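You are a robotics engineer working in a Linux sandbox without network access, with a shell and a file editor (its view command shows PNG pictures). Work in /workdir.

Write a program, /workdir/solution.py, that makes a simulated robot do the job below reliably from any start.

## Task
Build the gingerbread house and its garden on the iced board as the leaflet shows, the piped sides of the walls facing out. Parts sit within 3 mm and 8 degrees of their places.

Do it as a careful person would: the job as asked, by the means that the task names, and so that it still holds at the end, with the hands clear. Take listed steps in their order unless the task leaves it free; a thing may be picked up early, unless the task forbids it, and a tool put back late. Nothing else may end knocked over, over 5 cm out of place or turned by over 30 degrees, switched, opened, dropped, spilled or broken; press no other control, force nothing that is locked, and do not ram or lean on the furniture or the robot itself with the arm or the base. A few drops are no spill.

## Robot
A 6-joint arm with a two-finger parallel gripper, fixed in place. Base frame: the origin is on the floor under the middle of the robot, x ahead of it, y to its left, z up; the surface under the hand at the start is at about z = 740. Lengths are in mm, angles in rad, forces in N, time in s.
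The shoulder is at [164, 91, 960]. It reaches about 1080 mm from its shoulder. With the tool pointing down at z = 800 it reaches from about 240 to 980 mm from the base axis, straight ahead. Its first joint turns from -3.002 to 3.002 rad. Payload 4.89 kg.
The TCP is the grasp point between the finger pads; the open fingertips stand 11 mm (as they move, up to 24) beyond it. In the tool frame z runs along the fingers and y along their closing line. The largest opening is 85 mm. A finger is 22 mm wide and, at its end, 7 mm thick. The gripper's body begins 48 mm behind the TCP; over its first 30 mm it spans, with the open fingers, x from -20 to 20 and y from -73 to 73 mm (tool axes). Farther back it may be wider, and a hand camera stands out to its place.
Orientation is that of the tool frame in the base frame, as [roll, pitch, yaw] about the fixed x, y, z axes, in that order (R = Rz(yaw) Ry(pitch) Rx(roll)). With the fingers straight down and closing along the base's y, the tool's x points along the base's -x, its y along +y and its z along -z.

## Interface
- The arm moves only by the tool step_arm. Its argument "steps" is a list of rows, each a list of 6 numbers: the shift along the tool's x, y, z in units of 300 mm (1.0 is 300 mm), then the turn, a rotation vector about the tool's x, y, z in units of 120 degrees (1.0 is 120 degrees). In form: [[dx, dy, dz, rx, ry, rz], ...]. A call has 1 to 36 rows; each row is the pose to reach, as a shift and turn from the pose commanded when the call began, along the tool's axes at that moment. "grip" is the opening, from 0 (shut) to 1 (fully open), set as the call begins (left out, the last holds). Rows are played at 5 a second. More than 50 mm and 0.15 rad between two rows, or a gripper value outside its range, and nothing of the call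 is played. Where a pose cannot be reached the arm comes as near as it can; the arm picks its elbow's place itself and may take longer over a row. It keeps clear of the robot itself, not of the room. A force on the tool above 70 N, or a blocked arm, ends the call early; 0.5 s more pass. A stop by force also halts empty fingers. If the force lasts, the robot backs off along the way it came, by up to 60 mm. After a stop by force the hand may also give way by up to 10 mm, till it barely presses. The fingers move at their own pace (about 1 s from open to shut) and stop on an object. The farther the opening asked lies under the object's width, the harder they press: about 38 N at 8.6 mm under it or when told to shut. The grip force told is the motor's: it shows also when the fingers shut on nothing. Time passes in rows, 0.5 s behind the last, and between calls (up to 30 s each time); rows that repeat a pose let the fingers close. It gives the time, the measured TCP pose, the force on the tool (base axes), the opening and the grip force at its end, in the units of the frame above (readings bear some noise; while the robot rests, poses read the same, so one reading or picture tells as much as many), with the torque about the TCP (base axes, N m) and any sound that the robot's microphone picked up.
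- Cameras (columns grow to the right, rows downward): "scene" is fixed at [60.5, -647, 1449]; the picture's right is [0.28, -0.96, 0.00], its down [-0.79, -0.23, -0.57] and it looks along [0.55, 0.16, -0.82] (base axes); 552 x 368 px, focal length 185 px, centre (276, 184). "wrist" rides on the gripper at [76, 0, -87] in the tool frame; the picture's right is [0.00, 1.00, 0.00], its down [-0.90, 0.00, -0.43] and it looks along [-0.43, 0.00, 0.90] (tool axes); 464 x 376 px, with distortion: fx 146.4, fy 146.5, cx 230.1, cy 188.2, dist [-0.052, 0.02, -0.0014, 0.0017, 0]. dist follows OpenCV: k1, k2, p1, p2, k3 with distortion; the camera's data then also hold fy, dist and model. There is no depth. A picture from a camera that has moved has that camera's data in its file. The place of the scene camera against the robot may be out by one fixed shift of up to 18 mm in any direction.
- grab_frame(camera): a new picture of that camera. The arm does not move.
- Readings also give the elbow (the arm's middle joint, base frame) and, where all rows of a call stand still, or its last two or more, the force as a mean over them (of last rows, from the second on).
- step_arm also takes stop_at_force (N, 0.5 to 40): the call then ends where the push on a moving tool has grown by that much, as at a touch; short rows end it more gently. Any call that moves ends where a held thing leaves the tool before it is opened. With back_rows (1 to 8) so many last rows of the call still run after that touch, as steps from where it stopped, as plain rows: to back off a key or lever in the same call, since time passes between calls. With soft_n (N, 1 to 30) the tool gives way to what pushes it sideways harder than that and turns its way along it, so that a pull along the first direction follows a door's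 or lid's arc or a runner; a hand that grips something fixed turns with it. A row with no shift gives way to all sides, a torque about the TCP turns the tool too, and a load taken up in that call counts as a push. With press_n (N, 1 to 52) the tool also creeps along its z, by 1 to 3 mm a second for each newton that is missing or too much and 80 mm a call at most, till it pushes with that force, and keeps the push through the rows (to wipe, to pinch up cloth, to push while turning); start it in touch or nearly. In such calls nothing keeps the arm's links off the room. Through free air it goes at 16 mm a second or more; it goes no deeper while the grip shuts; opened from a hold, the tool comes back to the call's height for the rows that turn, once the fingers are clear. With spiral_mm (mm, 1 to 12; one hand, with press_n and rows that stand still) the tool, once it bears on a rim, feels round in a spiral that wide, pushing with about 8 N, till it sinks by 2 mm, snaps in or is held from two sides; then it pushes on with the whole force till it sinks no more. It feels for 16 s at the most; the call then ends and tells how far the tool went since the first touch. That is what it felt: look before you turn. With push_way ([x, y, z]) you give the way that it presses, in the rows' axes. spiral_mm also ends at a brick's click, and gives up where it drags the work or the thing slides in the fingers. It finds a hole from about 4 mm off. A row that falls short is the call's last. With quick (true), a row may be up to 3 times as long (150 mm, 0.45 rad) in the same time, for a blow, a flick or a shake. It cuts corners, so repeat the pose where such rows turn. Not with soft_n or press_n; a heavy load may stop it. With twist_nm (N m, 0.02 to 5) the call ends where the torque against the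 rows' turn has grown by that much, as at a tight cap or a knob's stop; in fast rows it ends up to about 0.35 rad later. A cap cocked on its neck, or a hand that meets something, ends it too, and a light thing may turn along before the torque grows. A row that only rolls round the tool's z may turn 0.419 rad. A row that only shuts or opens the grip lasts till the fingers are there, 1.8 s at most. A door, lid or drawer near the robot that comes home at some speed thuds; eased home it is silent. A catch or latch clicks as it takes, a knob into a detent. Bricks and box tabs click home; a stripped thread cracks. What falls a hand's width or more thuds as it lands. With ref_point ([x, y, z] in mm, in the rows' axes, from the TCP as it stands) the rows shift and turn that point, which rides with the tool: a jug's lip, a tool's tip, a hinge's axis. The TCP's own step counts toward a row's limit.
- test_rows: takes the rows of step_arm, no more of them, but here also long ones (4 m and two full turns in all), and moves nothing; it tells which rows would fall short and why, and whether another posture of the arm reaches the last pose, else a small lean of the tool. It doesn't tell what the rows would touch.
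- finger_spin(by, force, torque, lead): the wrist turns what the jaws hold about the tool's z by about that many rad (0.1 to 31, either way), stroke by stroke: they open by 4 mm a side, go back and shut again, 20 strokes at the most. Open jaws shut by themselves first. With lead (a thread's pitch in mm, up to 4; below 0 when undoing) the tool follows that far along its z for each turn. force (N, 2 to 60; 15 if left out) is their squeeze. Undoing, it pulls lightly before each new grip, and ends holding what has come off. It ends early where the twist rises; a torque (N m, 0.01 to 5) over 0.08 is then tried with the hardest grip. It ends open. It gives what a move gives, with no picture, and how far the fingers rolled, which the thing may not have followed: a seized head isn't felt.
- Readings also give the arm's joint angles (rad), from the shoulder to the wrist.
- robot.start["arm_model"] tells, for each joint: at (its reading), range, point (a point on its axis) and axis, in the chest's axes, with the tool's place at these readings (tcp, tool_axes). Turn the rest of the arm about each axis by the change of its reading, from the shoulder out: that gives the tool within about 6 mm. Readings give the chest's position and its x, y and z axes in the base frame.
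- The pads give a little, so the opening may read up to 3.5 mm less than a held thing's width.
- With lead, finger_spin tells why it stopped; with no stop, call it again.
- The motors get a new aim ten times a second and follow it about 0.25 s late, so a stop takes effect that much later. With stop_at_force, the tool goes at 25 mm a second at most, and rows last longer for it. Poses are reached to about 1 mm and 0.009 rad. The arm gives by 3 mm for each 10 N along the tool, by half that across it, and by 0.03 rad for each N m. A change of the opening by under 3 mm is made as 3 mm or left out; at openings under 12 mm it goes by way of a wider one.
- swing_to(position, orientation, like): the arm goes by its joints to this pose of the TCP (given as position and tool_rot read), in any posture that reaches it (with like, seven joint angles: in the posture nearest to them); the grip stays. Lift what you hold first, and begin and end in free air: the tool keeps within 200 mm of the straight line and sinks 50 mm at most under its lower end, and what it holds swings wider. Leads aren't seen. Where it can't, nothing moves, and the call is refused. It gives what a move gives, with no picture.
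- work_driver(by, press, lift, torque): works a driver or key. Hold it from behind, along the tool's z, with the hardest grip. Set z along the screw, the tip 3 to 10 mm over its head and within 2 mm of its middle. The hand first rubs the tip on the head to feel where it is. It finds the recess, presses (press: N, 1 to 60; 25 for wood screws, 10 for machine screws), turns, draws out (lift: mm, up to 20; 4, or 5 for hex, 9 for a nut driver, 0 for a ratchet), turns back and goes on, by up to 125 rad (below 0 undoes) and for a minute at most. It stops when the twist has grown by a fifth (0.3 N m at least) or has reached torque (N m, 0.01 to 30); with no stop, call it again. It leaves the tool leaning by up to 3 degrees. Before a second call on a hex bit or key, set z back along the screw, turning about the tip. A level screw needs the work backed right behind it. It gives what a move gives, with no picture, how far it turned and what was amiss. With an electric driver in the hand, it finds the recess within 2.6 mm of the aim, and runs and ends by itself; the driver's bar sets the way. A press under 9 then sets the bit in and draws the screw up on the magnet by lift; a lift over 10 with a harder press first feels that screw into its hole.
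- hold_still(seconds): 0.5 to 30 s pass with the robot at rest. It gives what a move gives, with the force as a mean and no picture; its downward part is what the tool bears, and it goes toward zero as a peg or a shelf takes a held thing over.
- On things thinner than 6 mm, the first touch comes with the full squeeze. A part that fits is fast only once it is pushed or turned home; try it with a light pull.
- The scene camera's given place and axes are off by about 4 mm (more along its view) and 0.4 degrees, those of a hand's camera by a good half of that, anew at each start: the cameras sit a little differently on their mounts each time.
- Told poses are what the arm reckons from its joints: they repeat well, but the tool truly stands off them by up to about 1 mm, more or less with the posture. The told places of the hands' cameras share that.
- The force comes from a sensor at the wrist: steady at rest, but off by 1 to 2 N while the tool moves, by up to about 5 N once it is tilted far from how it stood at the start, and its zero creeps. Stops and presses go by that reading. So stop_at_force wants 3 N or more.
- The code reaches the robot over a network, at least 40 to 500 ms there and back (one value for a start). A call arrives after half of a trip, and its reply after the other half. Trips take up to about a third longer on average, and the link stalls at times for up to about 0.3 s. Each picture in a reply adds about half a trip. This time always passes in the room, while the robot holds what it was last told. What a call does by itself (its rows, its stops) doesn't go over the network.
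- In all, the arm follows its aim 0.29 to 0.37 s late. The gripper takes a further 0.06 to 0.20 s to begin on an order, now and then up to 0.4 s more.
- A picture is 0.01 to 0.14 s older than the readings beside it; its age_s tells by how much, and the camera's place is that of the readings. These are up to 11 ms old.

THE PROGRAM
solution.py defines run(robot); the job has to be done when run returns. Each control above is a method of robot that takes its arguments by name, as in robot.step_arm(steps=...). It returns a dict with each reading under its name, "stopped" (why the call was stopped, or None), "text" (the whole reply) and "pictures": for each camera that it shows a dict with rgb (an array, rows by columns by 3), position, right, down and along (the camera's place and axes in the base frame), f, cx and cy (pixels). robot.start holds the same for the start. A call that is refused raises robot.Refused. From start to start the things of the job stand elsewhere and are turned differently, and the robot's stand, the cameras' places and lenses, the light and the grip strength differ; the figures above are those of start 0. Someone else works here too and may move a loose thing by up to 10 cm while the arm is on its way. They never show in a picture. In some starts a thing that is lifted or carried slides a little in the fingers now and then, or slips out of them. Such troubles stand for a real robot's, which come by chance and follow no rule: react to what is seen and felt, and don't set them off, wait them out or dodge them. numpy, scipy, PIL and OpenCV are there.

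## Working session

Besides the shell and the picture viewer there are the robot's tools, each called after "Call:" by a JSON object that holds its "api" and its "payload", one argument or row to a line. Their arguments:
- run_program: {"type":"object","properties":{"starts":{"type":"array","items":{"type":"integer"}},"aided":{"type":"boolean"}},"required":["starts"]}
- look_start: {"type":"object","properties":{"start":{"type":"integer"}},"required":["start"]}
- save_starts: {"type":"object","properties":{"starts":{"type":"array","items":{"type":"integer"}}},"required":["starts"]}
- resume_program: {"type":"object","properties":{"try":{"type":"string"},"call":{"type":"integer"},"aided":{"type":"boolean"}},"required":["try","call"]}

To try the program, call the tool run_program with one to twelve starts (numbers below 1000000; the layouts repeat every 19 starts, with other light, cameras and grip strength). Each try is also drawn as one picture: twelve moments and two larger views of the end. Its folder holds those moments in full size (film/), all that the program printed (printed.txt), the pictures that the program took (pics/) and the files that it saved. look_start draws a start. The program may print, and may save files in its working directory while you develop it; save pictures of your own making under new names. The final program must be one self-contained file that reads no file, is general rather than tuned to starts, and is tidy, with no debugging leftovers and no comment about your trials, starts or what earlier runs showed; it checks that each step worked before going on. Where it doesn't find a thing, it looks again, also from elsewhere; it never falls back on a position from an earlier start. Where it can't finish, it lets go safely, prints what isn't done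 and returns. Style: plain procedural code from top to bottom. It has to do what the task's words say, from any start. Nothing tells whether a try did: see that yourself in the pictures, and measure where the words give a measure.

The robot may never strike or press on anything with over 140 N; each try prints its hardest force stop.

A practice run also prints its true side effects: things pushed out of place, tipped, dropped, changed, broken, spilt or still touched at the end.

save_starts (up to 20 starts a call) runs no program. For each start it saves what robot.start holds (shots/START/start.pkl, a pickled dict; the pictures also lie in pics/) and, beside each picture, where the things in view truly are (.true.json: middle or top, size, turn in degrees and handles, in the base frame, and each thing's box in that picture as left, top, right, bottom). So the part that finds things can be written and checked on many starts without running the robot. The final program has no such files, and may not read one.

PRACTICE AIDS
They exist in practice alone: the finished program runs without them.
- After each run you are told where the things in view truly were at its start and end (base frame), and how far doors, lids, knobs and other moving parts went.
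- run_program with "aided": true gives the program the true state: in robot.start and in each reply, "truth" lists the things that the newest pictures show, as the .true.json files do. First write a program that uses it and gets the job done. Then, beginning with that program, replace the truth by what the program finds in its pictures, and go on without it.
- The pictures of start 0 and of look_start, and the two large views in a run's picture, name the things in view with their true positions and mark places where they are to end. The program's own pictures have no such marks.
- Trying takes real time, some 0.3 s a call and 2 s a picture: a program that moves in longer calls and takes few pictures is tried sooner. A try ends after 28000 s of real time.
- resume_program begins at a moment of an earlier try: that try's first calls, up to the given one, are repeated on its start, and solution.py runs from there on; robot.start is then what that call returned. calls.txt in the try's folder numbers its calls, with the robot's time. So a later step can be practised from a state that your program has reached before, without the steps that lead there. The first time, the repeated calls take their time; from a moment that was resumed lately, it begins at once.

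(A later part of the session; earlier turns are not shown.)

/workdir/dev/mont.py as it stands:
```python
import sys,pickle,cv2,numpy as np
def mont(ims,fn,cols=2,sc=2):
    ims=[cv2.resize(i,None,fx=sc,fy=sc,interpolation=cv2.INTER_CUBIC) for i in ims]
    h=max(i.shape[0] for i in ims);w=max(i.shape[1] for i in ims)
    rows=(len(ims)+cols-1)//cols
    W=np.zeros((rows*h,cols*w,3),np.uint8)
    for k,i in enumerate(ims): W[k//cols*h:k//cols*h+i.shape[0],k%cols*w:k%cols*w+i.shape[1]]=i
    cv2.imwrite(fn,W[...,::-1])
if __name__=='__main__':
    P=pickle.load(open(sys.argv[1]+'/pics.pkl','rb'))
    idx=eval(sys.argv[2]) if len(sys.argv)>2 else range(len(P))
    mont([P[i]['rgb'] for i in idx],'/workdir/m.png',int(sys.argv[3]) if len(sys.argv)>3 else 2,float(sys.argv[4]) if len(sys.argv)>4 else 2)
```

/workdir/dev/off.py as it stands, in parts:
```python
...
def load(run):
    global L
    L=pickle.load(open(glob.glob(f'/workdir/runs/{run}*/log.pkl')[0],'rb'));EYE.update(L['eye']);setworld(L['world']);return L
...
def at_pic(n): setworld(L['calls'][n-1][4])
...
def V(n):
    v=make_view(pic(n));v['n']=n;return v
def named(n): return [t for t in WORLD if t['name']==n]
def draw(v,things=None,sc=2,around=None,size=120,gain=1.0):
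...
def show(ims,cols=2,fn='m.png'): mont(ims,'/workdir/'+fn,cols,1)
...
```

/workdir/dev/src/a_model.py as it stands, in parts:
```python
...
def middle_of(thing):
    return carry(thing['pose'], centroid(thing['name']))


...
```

```bash
cd /workdir && grep -h "fit snowman" runs/02[12]*/log.txt | cut -c1-110; python -c "
exec(open('dev/off.py').read())
ims=[]
for r,ns in (('022_start238',(376,378,413,415)),('022_start233',(416,418)),('021_start209',None)):
    load(r)
    ns=ns or [f for f in L['fits'] if f['name']=='snowman'][-2]['views'][:2]
    for n in ns:
        at_pic(n); t=named('snowman')[0]; ims.append(draw(V(n),[t],4,middle_of(t),100))
show(ims,4)
"
```

```text
     fit snowman [301, 303] share 0.58 d [-0.1  0.   0.   0.2 -0.   0. ] (239.0,-656.2,744.0 yaw -134.8 tilt 0
     fit snowman [316, 318] share 0.50 d [ 0.  -0.3  0.4 -0.1 -0.   0.1] (332.9,-596.9,750.4 yaw -135.2 tilt 0
     fit snowman [438, 440, 442, 444] share 0.40 d [-0.2 -0.1 -0.   0.  -0.1  0. ] (332.8,-596.4,750.4 yaw -13
     fit snowman [462, 464, 466, 468] share 0.50 d [-0.1 -0.3  0.  -0.2  0.   0.2] (332.5,-596.1,750.4 yaw -13
     fit snowman [482, 484, 486, 488] share 0.34 d [ 0.2 -0.8  0.1 -0.   0.1  0.1] (332.0,-595.6,750.5 yaw -13
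     fit snowman [293, 295] share 0.45 d [-0.1  0.2  0.  -0.  -0.  -0. ] (369.3,-626.6,744.0 yaw -131.3 tilt 0
     fit snowman [308, 310] share 0.23 d [-0.   0.1  0.4  1.   0.   0.1] (648.6,-637.2,750.4 yaw -49.5 tilt 1.
     fit snowman [447, 449, 451, 453] share 0.32 d [ 0.1 -0.5  0.  -0.8  0.   0. ] (647.8,-637.6,750.4 yaw -49
     fit snowman [499, 501, 503, 505] share 0.43 d [-0.4  0.1 -0.1 -0.2 -0.2  0. ] (648.3,-636.9,750.3 yaw -49
     fit snowman [534, 536, 538, 540] share 0.32 d [-0.1 -0.4  0.3 -0.  -0.   0. ] (648.0,-637.0,750.6 yaw -49
     fit snowman [401, 403] share 0.56 d [-0.1  0.   0.  -0.1 -0.   0. ] (300.8,-667.7,744.0 yaw -135.1 tilt 0
     fit snowman [416, 418] share 0.36 d [ 0.  -0.2  1.2 -0.6 -0.  -0. ] (449.6,-660.6,751.2 yaw -135.7 tilt 0
     fit snowman [361, 363] share 0.50 d [-0.   0.1  0.  -0.  -0.   0.1] (354.0,-540.0,744.0 yaw -129.0 tilt 0
     fit snowman [376, 378] share 0.21 d [ 0.  -0.5  3.4 -0.3  0.  -0. ] (569.9,-393.9,753.4 yaw -51.5 tilt 0.
     fit snowman [394, 396] share 0.45 d [-0.3  4.2  1.3  4.2  0.2  0.7] (706.8,-271.2,745.3 yaw 46.3 tilt 4.2
     fit snowman [394, 396] share 0.52 d [ 0.  -0.3  5.   0.7  1.  -0.2] (710.2,-274.1,802.0 yaw -134.2 tilt 1
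     fit snowman [394, 396, 398, 400] share 0.37 d [ 0.7 -0.1 -1.  -0.3 -2.1 -0.2] (709.7,-274.6,803.0 yaw -13
     fit snowman [394, 396, 398, 400] share 0.44 d [ 1.1  2.8  5.8  0.8 -1.2  0.2] (708.8,-272.5,744.8 yaw 46.
     fit snowman [394, 396, 398, 400] share 0.41 d [-0.2 -0.1  0.  -1.2 -0.  -0.1] (710.0,-274.0,744.0 yaw 45.
     fit snowman [413, 415] share 0.23 d [-0.  -0.5  1.6  0.3  0.   0.1] (569.6,-393.8,751.6 yaw -51.5 tilt 0.
     fit snowman [595, 597, 599, 601] share 0.18 d [ 0.2 -0.5 -0.4  0.2  0.1 -0. ] (570.1,-394.4,751.2 yaw -51
     fit snowman [814, 816, 818, 820] share 0.19 d [ 0.5  0.1 -0.4 -0.3  0.2 -0.1] (570.1,-395.0,750.8 yaw -51
     fit snowman [922, 924, 926, 928] share 0.20 d [-0.2 -0.2  0.1  0.2 -0.   0. ] (570.1,-394.3,750.9 yaw -51
     fit snowman [317, 319] share 0.43 d [-0.1  0.1  0.  -0.2 -0.   0.1] (309.9,-536.5,744.0 yaw -131.8 tilt 0
     fit snowman [332, 334] share 0.29 d [ 0.  -0.4  0.6 -0.3 -0.   0.1] (415.9,-471.1,750.6 yaw -131.7 tilt 0
     fit snowman [517, 519, 521, 523] share 0.26 d [-0.6 -0.1 -0.1  0.2 -0.2  0. ] (415.3,-469.6,750.5 yaw -13
     fit snowman [294, 296] share 0.54 d [-0.1  0.2  0.   0.1 -0.  -0. ] (281.8,-521.9,744.0 yaw -128.0 tilt 0
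     fit snowman [309, 311] share 0.34 d [ 0.   0.8  2.6 -0.5  0.  -0.1] (425.3,-259.6,752.6 yaw -39.7 tilt 0.
     fit snowman [428, 430, 432, 434] share 0.28 d [ 1.   0.1 -0.4  0.2  0.4  0.1] (426.2,-260.1,752.2 yaw -39
```

View /workdir/m.png

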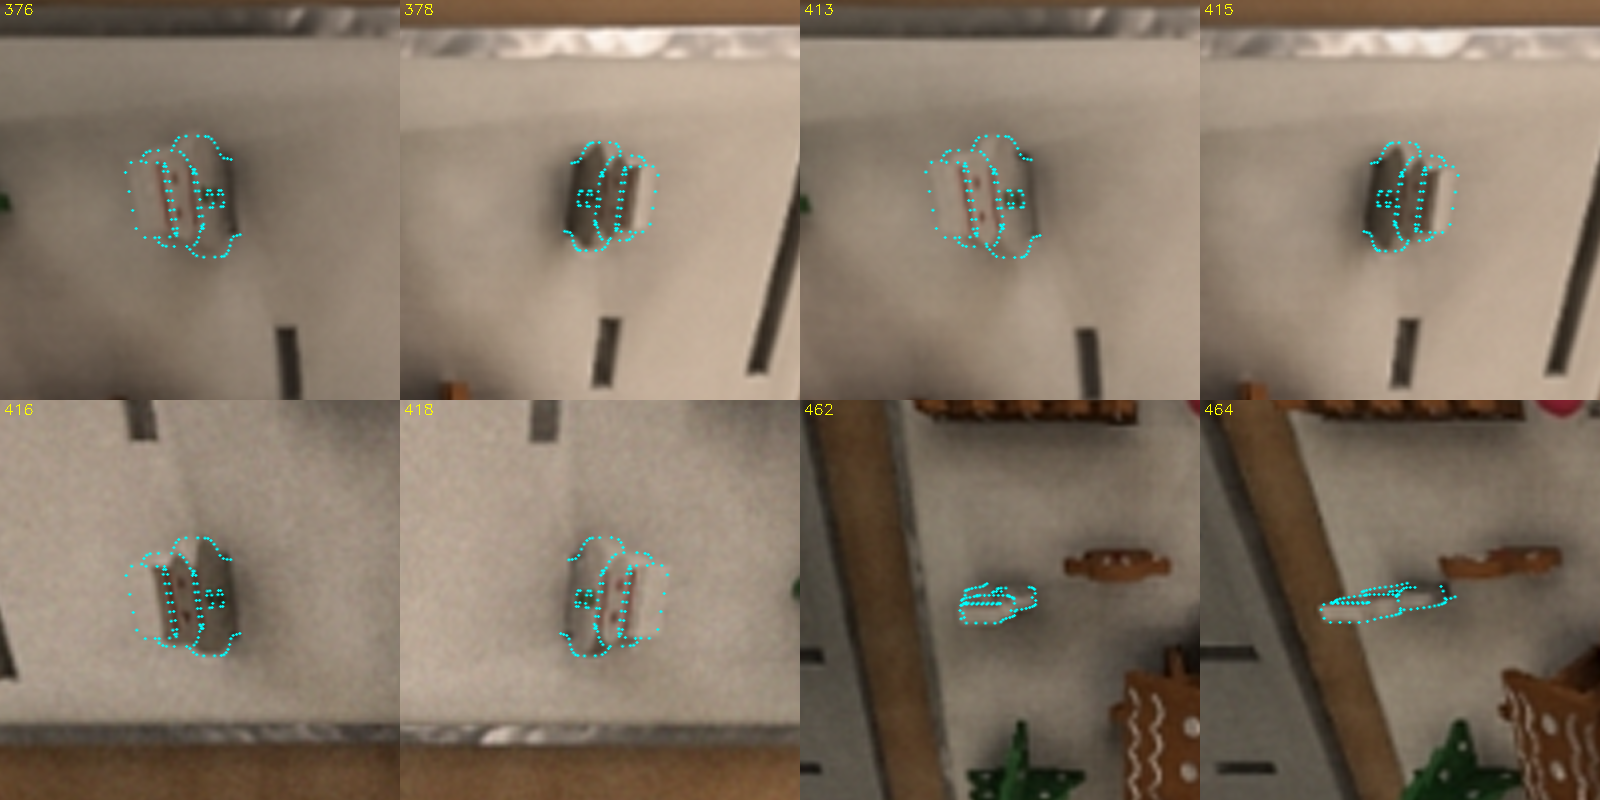

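```bash
cd /workdir && wc -l dev/src/*.py && cat mk.sh && ls runs | tail -20
```

```text
  297 dev/src/a_model.py
  240 dev/src/b_vision.py
  266 dev/src/c_arm.py
  336 dev/src/d_find.py
  281 dev/src/e_plan.py
  187 dev/src/f_do.py
  137 dev/src/g_run.py
 1744 total
#!/bin/bash
# usage: mk.sh [extra.py]  -> development build of solution.py
cd /workdir; cat dev/src/[a-z]_*.py $1 dev/dbg.py > solution.py; python -c "import ast;ast.parse(open('solution.py').read())"
021_start209
021_start218
022_start231
022_start233
022_start234
022_start235
022_start238
022_start239
022_start241
022_start244
023_start231
023_start235
024_start238
025_start238
026_start238
027_start238
028_start238
029_start238
030_start238
031_start238
```

```bash
cd /workdir && cat dev/src/a_model.py dev/src/b_vision.py
```

```text
"""Builds the gingerbread house and its garden from the parts in the two racks.

Lengths are in mm, angles in rad, poses are 4 x 4 matrices in the base frame.
A plate's own frame lies in the middle of its foot, z up, the piped side toward -y.
That of the chimney lies in its middle, that of a lollipop in its ball.
"""
from functools import lru_cache

import cv2
import numpy as np
from scipy.ndimage import gaussian_filter1d
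from scipy.spatial.transform import Rotation

X, Y, Z = np.eye(3)
DEG = np.pi / 180
TABLE = 740.0
RACK_TOP, BOARD_TOP, SLOT_DEPTH = 14.0, 20.0, 10.0
RANDOM = np.random.default_rng(1)
WORLD = []
ROOM = {'away': X, 'leaflet': 5000.0}
inv = np.linalg.inv


# ---------------------------------------------------------------- poses

def unit(v):
    return np.asarray(v, float) / np.linalg.norm(v)


def heading(angle):
    return np.array([np.cos(angle), np.sin(angle), 0.0])


def frame(position, axes):
    pose = np.eye(4)
    pose[:3, :3], pose[:3, 3] = axes, position
    return pose


def turned(axis, angle):
    return frame((0, 0, 0), Rotation.from_rotvec(np.asarray(axis) * angle).as_matrix())


def at(x=0.0, y=0.0, z=0.0, yaw=0.0):
    return frame((x, y, z), turned(Z, yaw)[:3, :3])


def raised(pose, height):
    return at(z=height) @ pose


def nudges(steps):
    """Poses from rows of a shift and a rotation vector."""
    steps = np.atleast_2d(steps)
    poses = np.tile(np.eye(4), (len(steps), 1, 1))
    poses[:, :3, 3] = steps[:, :3]
    poses[:, :3, :3] = Rotation.from_rotvec(steps[:, 3:]).as_matrix()
    return poses


def difference(start, end):
    """Shift and rotation vector from one pose to another, in the first one's axes."""
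    step = inv(start) @ end
    return np.r_[step[:3, 3], Rotation.from_matrix(step[:3, :3]).as_rotvec()]


def separation(first, second):
    """How far apart two poses are, with a turn counted as the way it makes at the rim of a large part."""
    return np.linalg.norm(difference(first, second) * (1, 1, 1, 60, 60, 60))


def yaw_of(pose):
    return np.arctan2(pose[1, 0], pose[0, 0])


def carry(pose, points):
    return np.asarray(points, float) @ pose[:3, :3].T + pose[:3, 3]


def pointing(position, z, x):
    z = unit(z)
    x = unit(x - z * (x @ z))
    return frame(position, np.column_stack([x, np.cross(z, x), z]))


# ---------------------------------------------------------------- shapes

BROWN, RED, PINK, GREEN, BLUE, GREY, WHITE, DARK = range(8)


def solid(vertices, faces, colour, core, spacing=4.0):
    """A closed mesh, with sample points along its outer edges."""
    vertices = np.asarray(vertices, float)
    normals = np.array([unit(np.cross(vertices[f], vertices[np.roll(f, -1)]).sum(0)) for f in faces])
    owner = {(a, b): k for k, f in enumerate(faces) for a, b in zip(f, np.roll(f, -1))}
    edges = []
    for (a, b), k in owner.items():
        side, n1, n2 = vertices[b] - vertices[a], normals[k], normals[owner[b, a]]
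        if a < b and np.cross(n1, n2) @ side > -1e-6:
            count = int(np.ceil(np.linalg.norm(side) / spacing))
            edges += [np.r_[vertices[a] + side * (i + 0.5) / count, side / count, n1, n2, colour, core]
                      for i in range(count)]
    return {'vertices': vertices, 'faces': faces, 'normals': normals, 'edges': np.array(edges), 'colour': colour}


def distance_map(outline):
    """A function that gives the distance of 2D points from a polygon, negative inside."""
    corner = np.min(outline, 0) - 30
    size = np.ceil((np.max(outline, 0) + 30 - corner) * 4).astype(int)
    mask = cv2.fillPoly(np.zeros(size[::-1], np.uint8), [np.round((outline - corner) * 4).astype(np.int32)], 1)
    distances = (cv2.distanceTransform(1 - mask, cv2.DIST_L2, 5) - cv2.distanceTransform(mask, cv2.DIST_L2, 5)) / 4

    def distance(points):
        u, v = np.clip((points - corner) * 4 + 0.5, 0, size - 1).astype(int).T
        return distances[v, u]

    return distance


def prism(half, thickness, colour, core=2.0, spacing=4.0):
    """A slab from the right half of its outline, given as x, z from the foot upward."""
    outline = list(half) + [(-x, z) for x, z in half[::-1] if x > 0]
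    n = len(outline)
    vertices = [(x, y, z) for y in (-thickness / 2, thickness / 2) for x, z in outline]
    faces = [list(range(n)), list(range(2 * n - 1, n - 1, -1))]
    faces += [[i, i + n, (i + 1) % n + n, (i + 1) % n] for i in range(n)]
    across = distance_map(outline)

    def distance(points):
        beyond = np.array([across(points[:, ::2]), abs(points[:, 1]) - thickness / 2])
        return np.hypot(*np.maximum(beyond, 0)) + np.minimum(beyond.max(0), 0)

    return {**solid(vertices, faces, colour, core, spacing), 'distance': distance, 'outline': np.float32(outline)}


def block(width, depth, low, high, colour, core, spacing=4.0):
    return prism([(width / 2, low), (width / 2, high)], depth, colour, core, spacing)


def lathe(profile, colour, core, n=14):
    vertices = [heading(2 * np.pi * i / n) * r + Z * z for r, z in profile for i in range(n)]
    faces = [list(range(n - 1, -1, -1)), list(range(len(vertices) - n, len(vertices)))]
    faces += [[k + i, k + (i + 1) % n, k + (i + 1) % n + n, k + i + n]
              for k in range(0, len(vertices) - n, n) for i in range(n)]
    across = distance_map(profile + [(-r, z) for r, z in profile[::-1]])
    return {**solid(vertices, faces, colour, core),
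            'distance': lambda points: across(np.c_[np.hypot(points[:, 0], points[:, 1]), points[:, 2]])}


def dark_patch(pose, width, depth, spacing):
    """Edge samples of a dark rectangle, a slot or a mark, that shows toward the z of its pose."""
    corners = carry(pose, [(a * width / 2, b * depth / 2, 0) for a, b in ((-1, -1), (1, -1), (1, 1), (-1, 1))])
    edges = solid(corners, [[0, 1, 2, 3], [3, 2, 1, 0]], DARK, min(2.0, depth / 2), spacing)['edges']
    for normals in (edges[:, 6:9], edges[:, 9:12]):
        normals[normals @ pose[:3, 2] < 0] = 0
    return edges


def arc(radius, z, first, last, n):
    return [(radius * np.cos(a), z + radius * np.sin(a)) for a in np.linspace(first, last, n) * DEG]


GABLE = [(34.5, 0), (34.5, 28.5), (41.5, 28.5), (41.5, 0), (52, 0), (52, 32.5), (65.5, 48), (59.5, 53), (55, 47.3),
         (3.6, 90), (3.6, 79.5)]
PLATES = {
    'wall': ([(56, 0), (56, 66), (43.5, 66), (43.5, 38), (36.5, 38), (36.5, 66)], BROWN),
    'window gable': (GABLE, BROWN),
    'doorway gable': (arc(12, 27, 75, 0, 4) + [(12, 0)] + GABLE, BROWN),
    'door': ([(12, 0)] + arc(12, 38, 0, 78, 5), BROWN),
    'ridge': ([(36.5, 0), (36.5, 7), (43.5, 7), (43.5, 0), (58, 0), (58, 37), (10.5, 37), (10.5, 32)], BROWN),
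    'forked tree': ([(15, 0), (15, 10), (30, 10), (21, 32), (23.5, 32), (15, 52), (17.5, 52), (9, 70), (3.5, 70),
                     (3.5, 40)], GREEN),
    'pointed tree': ([(3.5, 30), (3.5, 0), (30, 0), (21, 22), (23.5, 22), (15, 42), (17.5, 42), (0, 80)], GREEN),
    'man': ([(12, 0), (12, 10), (14.5, 15), (9, 32), (9, 38.5), (19, 40), (21, 44.5), (16, 50.5)]
            + arc(10, 57.5, -40, 78, 6), BROWN),
    'snowman': ([(10, 0)] + arc(14.5, 25, -46, 68, 7) + arc(10, 48, -50, 45, 5) + [(7, 63)], WHITE),
    'fence': ([(40, 0), (40, 31), (34, 38), (28, 31), (28, 25), (23, 25), (23, 31), (17, 38), (11, 31), (11, 25),
               (6, 25), (6, 31), (0, 38)], BROWN),
}
SHAPES = {name: [prism(half, 6, colour)] for name, (half, colour) in PLATES.items()}
SHAPES.update({
    'roof': [block(116, 66, 0, 6, BROWN, 6), lathe([(8.7, 6), (7.5, 14), (5, 21)], RED, 5)],
    'chimney': [prism([(3.5, -7.5), (3.5, -14.5), (5.5, -17.5), (10, -17.5), (10, 13.5)], 18, BROWN, 3, 3.0),
                block(22, 20, 13.5, 17.5, WHITE, 2, 3.0)],
    'lollipop': [lathe(arc(9, 0, -78, 78, 8), PINK, 5), lathe([(2, -41), (2, -9)], WHITE, 2, 8)],
    'board': [block(300, 240, 0, BOARD_TOP, WHITE, 40, 20.0), block(320, 260, 0, 4, WHITE, 40, 400.0)],
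    'grey rack': [block(260, 300, 0, RACK_TOP, GREY, 15, 12.0)],
    'blue rack': [block(260, 300, 0, RACK_TOP, BLUE, 15, 12.0)],
})
EDGES = {name: np.vstack([body['edges'] for body in bodies]) for name, bodies in SHAPES.items()}
EDGES['snowman'] = np.vstack([EDGES['snowman']] + [
    dark_patch(at(0, 3 * side, z) @ turned(X, -side * np.pi / 2), width, height, 2.0)
    for side in (1, -1) for z, width, height in ((57.2, 13, 2.4), (39, 13, 2.4), (29.7, 4, 4), (20.2, 4, 4))])
CORNERS = {name: np.vstack([body['vertices'] for body in bodies]) for name, bodies in SHAPES.items()}
SKINS = {name: np.vstack([CORNERS[name], EDGES[name][:, :3]]) for name in SHAPES}
PIPED = ('wall', 'window gable', 'doorway gable')

# Where each plate stands in its rack.
SHARED_SLOTS = {'wall': (55, 55), 'fence': (65, 0), 'man': (-35, 0), 'pointed tree': (-85, 55), 'forked tree': (-85, 115)}
RACK_SLOTS = {
    'grey rack': {**SHARED_SLOTS, 'window gable': (50, 115), 'ridge': (55, -50), 'snowman': (-100, 0)},
    'blue rack': {**{name: (-x, y) for name, (x, y) in SHARED_SLOTS.items()}, 'doorway gable': (-50, 115), 'door': (100, 0)},
}

# The slots and holes of the racks and the board: x, y, length along x, length along y.
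SLOTS = {rack: [(x, y, 2 * max(a for a, z in PLATES[name][0] if z == 0) + 1, 7) for name, (x, y) in places.items()]
         + [(-85 if rack == 'grey rack' else 85, -110, 5, 5)] for rack, places in RACK_SLOTS.items()}
SLOTS['board'] = [(-38, 50, 7, 113), (38, 50, 7, 113), (-110, 60, 31, 7), (110, 60, 31, 7), (19, -14, 7, 25),
                  (-75, -45, 25, 7), (62, -45, 25, 7), (112, -30, 21, 7), (-95, -100, 81, 7), (95, -100, 81, 7),
                  (-26, -100, 5, 5), (26, -100, 5, 5)]
TOPS = {'board': BOARD_TOP, 'grey rack': RACK_TOP, 'blue rack': RACK_TOP}
SLOT_EDGES = {name: np.vstack([dark_patch(at(x, y, TOPS[name]), width, depth, 8.0) for x, y, width, depth in slots])
              for name, slots in SLOTS.items()}


def centroid(name):
    """Where a part balances, in its own frame."""
    if name not in PLATES:
        return 3 * Z if name == 'roof' else 0 * Z
    moments = cv2.moments(SHAPES[name][0]['outline'])
    return Z * moments['m01'] / moments['m00']


# ---------------------------------------------------------------- what stands where


def new_thing(name, pose, base=None):
    """Enters a thing into the world. With a base, it moves along with that rack or board."""
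    thing = {'name': name, 'pose': pose, 'base': base}
    WORLD.append(thing)
    return thing


def forget(thing):
    WORLD[:] = [other for other in WORLD if other is not thing and other['base'] is not thing]


def bases():
    return [thing for thing in WORLD if thing['name'] in SLOTS]


def racks():
    return [thing for thing in WORLD if thing['name'] in RACK_SLOTS]


def in_rack(thing):
    return any(thing['base'] is rack for rack in racks())


def nearest_base(point):
    return min(bases(), key=lambda base: np.linalg.norm((base['pose'][:3, 3] - point)[:2]))


def support_heights(points):
    """Heights of the table, rack or board under points."""
    heights = np.full(len(points), TABLE)
    for base in bases():
        top = SHAPES[base['name']][0]['vertices'].max(0)
        heights[(abs(carry(inv(base['pose']), points)[:, :2]) < top[:2]).all(1)] = TABLE + top[2]
    return heights


def ground(points):
    """Heights of the table under points, or of the leaflet that leans back from it."""
    return TABLE + np.clip(2 * (points @ ROOM['away'] - ROOM['leaflet']), 0, 290)


def corners_of(thing):
    return carry(thing['pose'], CORNERS[thing['name']])


def middle_of(thing):
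    return carry(thing['pose'], centroid(thing['name']))


def riders(base):
    return [thing for thing in WORLD if thing['base'] is base]


def put(thing, pose):
    step = pose @ inv(thing['pose'])
    for rider in riders(thing):
        rider['pose'] = step @ rider['pose']
    thing['pose'] = pose


def edges_with_riders(base):
    """Edge samples of a rack or the board and of all that stands in it, in its own frame."""
    rows = [EDGES[base['name']]]
    for rider in riders(base):
        pose, edges = inv(base['pose']) @ rider['pose'], EDGES[rider['name']].copy()
        edges[:, :12] = (edges[:, :12].reshape(-1, 3) @ pose[:3, :3].T).reshape(-1, 12)
        edges[:, :3] += pose[:3, 3]
        rows.append(edges)
    return np.vstack(rows)


# ---------------------------------------------------------------- pictures

EYE = {'mount': np.eye(4), 'white': np.array([1.0, 0.9, 0.8])}


def ramp(value, zero, one):
    return np.clip((value - zero) / (one - zero), 0, 1)


def colour_maps(rgb):
    """How much each pixel looks like each of the colours."""
    r, g, b = np.log(np.maximum(cv2.GaussianBlur(rgb, (0, 0), 0.6), 0) / EYE['white'] + 4).transpose(2, 0, 1)
    warm, yellow, light = r - g, g - b, np.minimum(np.minimum(r, g), b) / 0.4
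    return np.array([
        ramp(warm, 0.28, 0.38) * ramp(warm, 1.2, 0.9) * ramp(yellow, 0.1, 0.3),
        ramp(warm, 0.8, 1.2) * ramp(yellow, -0.3, -0.1),
        ramp(warm, 0.5, 1.0) * ramp(yellow, 0.0, -0.25),
        ramp(warm, -0.1, -0.3) * ramp(yellow, 0.12, 0.3),
        ramp(warm, -0.05, -0.17) * ramp(yellow, 0.0, -0.1),
        ramp(abs(warm), 0.2, 0.08) * ramp(abs(yellow), 0.3, 0.14),
        light, -light], np.float32)


def make_view(picture):
    """A picture freed of distortion, with its camera and a mask of what the fingers leave open."""
    rgb = picture['rgb'].astype(np.float32)
    lens = np.array([[picture['f'], 0, picture['cx']], [0, picture.get('fy', picture['f']), picture['cy']], [0, 0, 1]])
    hidden = np.ones(rgb.shape[:2], np.uint8)
    hidden[3:-3, 3:-3] = 0
    on_hand = 'dist' in picture
    if on_hand:
        grid = cv2.initUndistortRectifyMap(lens, np.array(picture['dist'], float), None, lens, rgb.shape[1::-1], cv2.CV_32FC1)
        rgb = cv2.remap(rgb, *grid, cv2.INTER_CUBIC, borderMode=cv2.BORDER_REPLICATE)
        hidden = cv2.remap(hidden, *grid, cv2.INTER_NEAREST, borderValue=1) | hidden
        black = (cv2.blur(rgb, (3, 3)).max(2) < 50).astype(np.uint8)
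        black[:int(picture['cy']) + 8] = 0
        hidden |= cv2.dilate(black, np.ones((7, 7), np.uint8))
        hidden[int(picture['cy']) + 90:] = 1
    axes = np.column_stack([picture['right'], picture['down'], picture['along']])
    return {'rgb': rgb, 'maps': colour_maps(rgb), 'open': hidden == 0, 'lens': lens, 'on_hand': on_hand,
            'told': frame(picture['position'], Rotation.from_matrix(axes).as_matrix())}


def camera(view):
    return view['told'] @ EYE['mount'] if view['on_hand'] else view['told']


def pixels(view, points):
    """Pixel places of points that are given in the camera's frame."""
    lens = view['lens']
    return points[..., :2] / np.maximum(points[..., 2:], 1.0) * lens.diagonal()[:2] + lens[:2, 2]


def project(view, points):
    return pixels(view, carry(inv(camera(view)), points))


def at_height(view, pixel, z):
    """The point at height z that a pixel shows."""
    eye = camera(view)
    ray = eye[:3, :3] @ inv(view['lens']) @ np.r_[pixel, 1]
    return eye[:3, 3] + ray * (z - eye[2, 3]) / min(ray[2], -1e-3)


def index(view, places):
    height, width = view['open'].shape
    return (np.clip(places[..., 1] + 0.5, 0, height - 1).astype(int), np.clip(places[..., 0] + 0.5, 0, width - 1).astype(int))


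def in_front(corners):
    """The part of a polygon that lies in front of the camera."""
    if corners[:, 2].min() > 10:
        return corners
    kept = []
    for a, b in zip(corners, np.roll(corners, -1, 0)):
        if a[2] > 10:
            kept.append(a)
        if (a[2] > 10) != (b[2] > 10):
            kept.append(a + (b - a) * (10 - a[2]) / (b[2] - a[2]))
    return np.array(kept).reshape(-1, 3)


def render(view, things):
    """The depth and the colour (-1 for none) that these things give each pixel."""
    height, width = view['open'].shape
    nearness, colour = np.full((height, width), 1e-4), np.full((height, width), -1)
    for thing in things:
        pose = inv(camera(view)) @ thing['pose']
        for body in SHAPES[thing['name']]:
            vertices, normals = carry(pose, body['vertices']), body['normals'] @ pose[:3, :3].T
            for face, normal in zip(body['faces'], normals):
                offset = normal @ vertices[face[0]]
                corners = in_front(vertices[face]) if offset < -1e-3 else []
                if len(corners) < 3:
                    continue
                places = pixels(view, corners)
                u0, v0 = np.maximum(places.min(0), 0).astype(int)
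                u1, v1 = np.minimum(places.max(0) + 2, (width, height)).astype(int)
                if u1 <= u0 or v1 <= v0:
                    continue
                mask = np.zeros((v1 - v0, u1 - u0), np.uint8)
                cv2.fillPoly(mask, [np.round((places - (u0, v0)) * 16).astype(np.int32)], 1, shift=4)
                a, b, c = normal @ inv(view['lens']) / offset
                near = np.clip(a * np.arange(u0, u1) + b * np.arange(v0, v1)[:, None] + c,
                               1 / corners[:, 2].max(), 1 / corners[:, 2].min())
                wins = (mask > 0) & (near > nearness[v0:v1, u0:u1])
                nearness[v0:v1, u0:u1][wins] = near[wins]
                colour[v0:v1, u0:u1][wins] = body['colour']
    return 1 / nearness, colour


def outline(edges, view, poses):
    """For each pose: the edge samples' pixels, outward normals, lengths (0 off the silhouette) and depths."""
    poses = (inv(camera(view)) @ poses).astype(np.float32)
    edges = edges.astype(np.float32)
    axes, origin = poses[:, :3, :3].transpose(0, 2, 1), poses[:, None, :3, 3]
    points = edges[:, :3] @ axes + origin
    eye = -(axes @ origin.transpose(0, 2, 1))[..., 0]
    facing = [eye @ n.T > (n * edges[:, :3]).sum(1) for n in (edges[:, 6:9], edges[:, 9:12])]
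    sign = (facing[0].astype(np.float32) - facing[1]) * (points[..., 2] > 15)
    places = pixels(view, points)
    along = pixels(view, points + edges[:, 3:6] @ axes) - places
    length = np.hypot(along[..., 0], along[..., 1]) + 1e-6
    normals = along[..., ::-1] * (-1, 1) * (sign / length)[..., None]
    return places, normals, length * abs(sign), np.maximum(points[..., 2], 15)


def likeness(edges, views, poses, probe):
    """For each pose, how well the silhouette parts the thing's colour from other colours (-1 to 1)."""
    colours, scores = edges[:, 12].astype(int), []
    for batch in np.array_split(poses, len(poses) * len(edges) // 200000 + 1):
        gain, total = 0.0, 15.0
        for view in views:
            places, normals, length, depth = outline(edges, view, batch)
            scale = view['lens'][0, 0] / depth
            inner = index(view, places - normals * np.maximum(scale * np.minimum(probe, edges[:, 13]), 1.0)[..., None])
            outer = index(view, places + normals * np.maximum(scale * probe, 2.0)[..., None])
            step = np.clip(view['maps'][(colours, *inner)] - view['maps'][(colours, *outer)], -1, 1)
            seen = view['open'][inner] & view['open'][outer]
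            gain = gain + (step * length * seen).sum(1)
            total = total + (length * np.where(seen, 1, 0.3)).sum(1)
        scores.append(gain / total)
    return np.concatenate(scores)


def search(edges, views, poses, spread, probe, keep=30, pivot=np.eye(4)):
    """Climbs from the best of many poses to the one that fits the views best. Gives it and its likeness."""
    few = edges[RANDOM.permutation(len(edges))[:150]]
    poses = poses[np.argsort(-likeness(few, views, poses, probe))[:keep]]
    for shrink in 0.7 ** np.arange(8):
        steps = RANDOM.normal(size=(len(poses), 30, 6)) * spread * shrink
        steps[:, 0] = 0
        tried = poses[:, None] @ (pivot @ nudges(steps.reshape(-1, 6)) @ inv(pivot)).reshape(len(poses), -1, 4, 4)
        scores = likeness(edges, views, tried.reshape(-1, 4, 4), max(probe * shrink, 2.0)).reshape(len(poses), -1)
        order = np.argsort(-scores.max(1))[:max(4, int(len(poses) * 0.7))]
        poses = tried[order, scores.argmax(1)[order]]
    return poses[0], scores.max()


def match_edges(thing, edges, view, reach):
    """Finds, across each visible piece of the silhouette, the edge in the picture."""
    places, normals, length, depth = (a[0] for a in outline(edges, view, thing['pose'][None]))
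    distance, behind = render(view, WORLD)
    colours = edges[:, 12].astype(int)
    inner, outer = index(view, places - normals), index(view, places + 2 * normals)
    slack = np.where(colours == DARK, 6, 4)
    seen = ((length > 0.7) & view['open'][inner] & view['open'][outer] & (behind[outer] != colours)
            & (distance[outer] > depth - slack) & (distance[inner] > depth - 12)
            & ((behind[inner] == colours) | (colours == DARK)))
    if not seen.any():
        return np.zeros((0, 3)), np.zeros((0, 2)), np.zeros((0, 2)), np.zeros(0), 0.0
    places, normals, length, colours = places[seen], normals[seen], length[seen], colours[seen]
    offsets = np.arange(-reach - 2, reach + 2.1, 0.25)
    sideways = normals[:, ::-1] * (1, -1) * np.minimum(length, 8)[:, None]
    grid = places[:, None] + normals[:, None] * offsets[:, None]
    profile = np.mean([cv2.remap(view['rgb'], (grid + sideways[:, None] * k).astype(np.float32), None, cv2.INTER_LINEAR)
                       for k in (-0.3, -0.1, 0.1, 0.3)], 0)
    slope = 4 * np.linalg.norm(gaussian_filter1d(profile, 2.5, axis=1, order=1), axis=2)
    kind = view['maps'][(colours[:, None], *index(view, grid))]
    contrast = np.clip(kind[:, 1:-15] - kind[:, 15:-1], 0, 1)
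    before, middle, after = slope[:, 7:-9], slope[:, 8:-8], slope[:, 9:-7]
    merit = (middle > before) * (middle >= after) * contrast * np.sqrt(middle) / (1 + (offsets[8:-8] / reach) ** 2)
    best = np.arange(len(places)), merit.argmax(1)
    found = (merit[best] > 0) & (contrast[best] > 0.3) & (middle[best] > 4)
    bend = np.minimum(before[best] - 2 * middle[best] + after[best], -1e-6)
    offset = offsets[8:-8][best[1]] + 0.125 * (before[best] - after[best]) / bend
    weight = np.minimum(length, 8) * ramp(contrast[best], 0, 0.7) * ramp(middle[best], 0, 10)
    return (edges[seen, :3][found], (places + normals * offset[:, None])[found], normals[found], weight[found],
            np.minimum(length, 8).sum())


def refine(thing, views, sigma, edges=None, reaches=(3, 2, 1.5), pivot=None, calibrate=False):
    """Fits a thing's pose to the edges in the views. Gives the share of the outline that was found.

    sigma says how far the pose may be off, at a pivot given in the thing's frame or else at its middle.
    With calibrate, the hand camera's mount is fitted along.
    """
    edges = EDGES[thing['name']] if edges is None else edges
    pivot = at(*centroid(thing['name'])) if pivot is None else pivot
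    first, share = thing['pose'] @ pivot, 0.0
    stiffness = 1 / np.r_[sigma, np.array([4, 4, 4, 0.01, 0.01, 0.01]) * (1 if calibrate else 1e-4), 0.15] ** 2
    mount, swell = EYE['mount'], 0.0
    for reach in reaches:
        matches = [match_edges(thing, edges, view, reach) for view in views]
        for _ in range(4):
            system = np.diag(stiffness)
            pull = -stiffness * np.r_[difference(first, thing['pose'] @ pivot), difference(mount, EYE['mount']), swell]
            found = 0.0
            for view, (points, targets, normals, weight, _) in zip(views, matches):
                pose, points = inv(camera(view)) @ thing['pose'] @ pivot, carry(inv(pivot), points)
                seen = carry(pose, points)
                miss = ((pixels(view, seen) - targets) * normals).sum(1) + swell
                way = normals * view['lens'].diagonal()[:2] / seen[:, 2:]
                way = np.c_[way, -(way * seen[:, :2]).sum(1) / seen[:, 2]]
                own = way @ pose[:3, :3]
                slopes = np.c_[own, np.cross(points, own), -way, -np.cross(seen, way), np.ones(len(miss))]
                trust = weight / (1 + (miss / (0.25 * reach)) ** 2)
                system += slopes.T @ (slopes * trust[:, None])
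                pull -= slopes.T @ (trust * miss)
                found += (weight * (abs(miss) < 0.8)).sum()
            step = np.linalg.solve(system, pull)
            put(thing, thing['pose'] @ pivot @ nudges(step[:6])[0] @ inv(pivot))
            swell += step[12]
            if calibrate:
                EYE['mount'] = EYE['mount'] @ nudges(step[6:12])[0]
        share = found / (sum(match[4] for match in matches) + 20)
    return share


def coverage(thing, views):
    """The share of the pixels at which a thing should show that do have its colour; 1 if it is hidden."""
    hits = total = 10
    for view in views:
        depth, colour = render(view, [thing])
        shown = (colour >= 0) & (colour < GREY) & view['open'] & (depth < render(view, WORLD)[0] + 0.1)
        hits += (view['maps'][:, shown][colour[shown], np.arange(shown.sum())] > 0.3).sum()
        total += shown.sum()
    return hits / total
```

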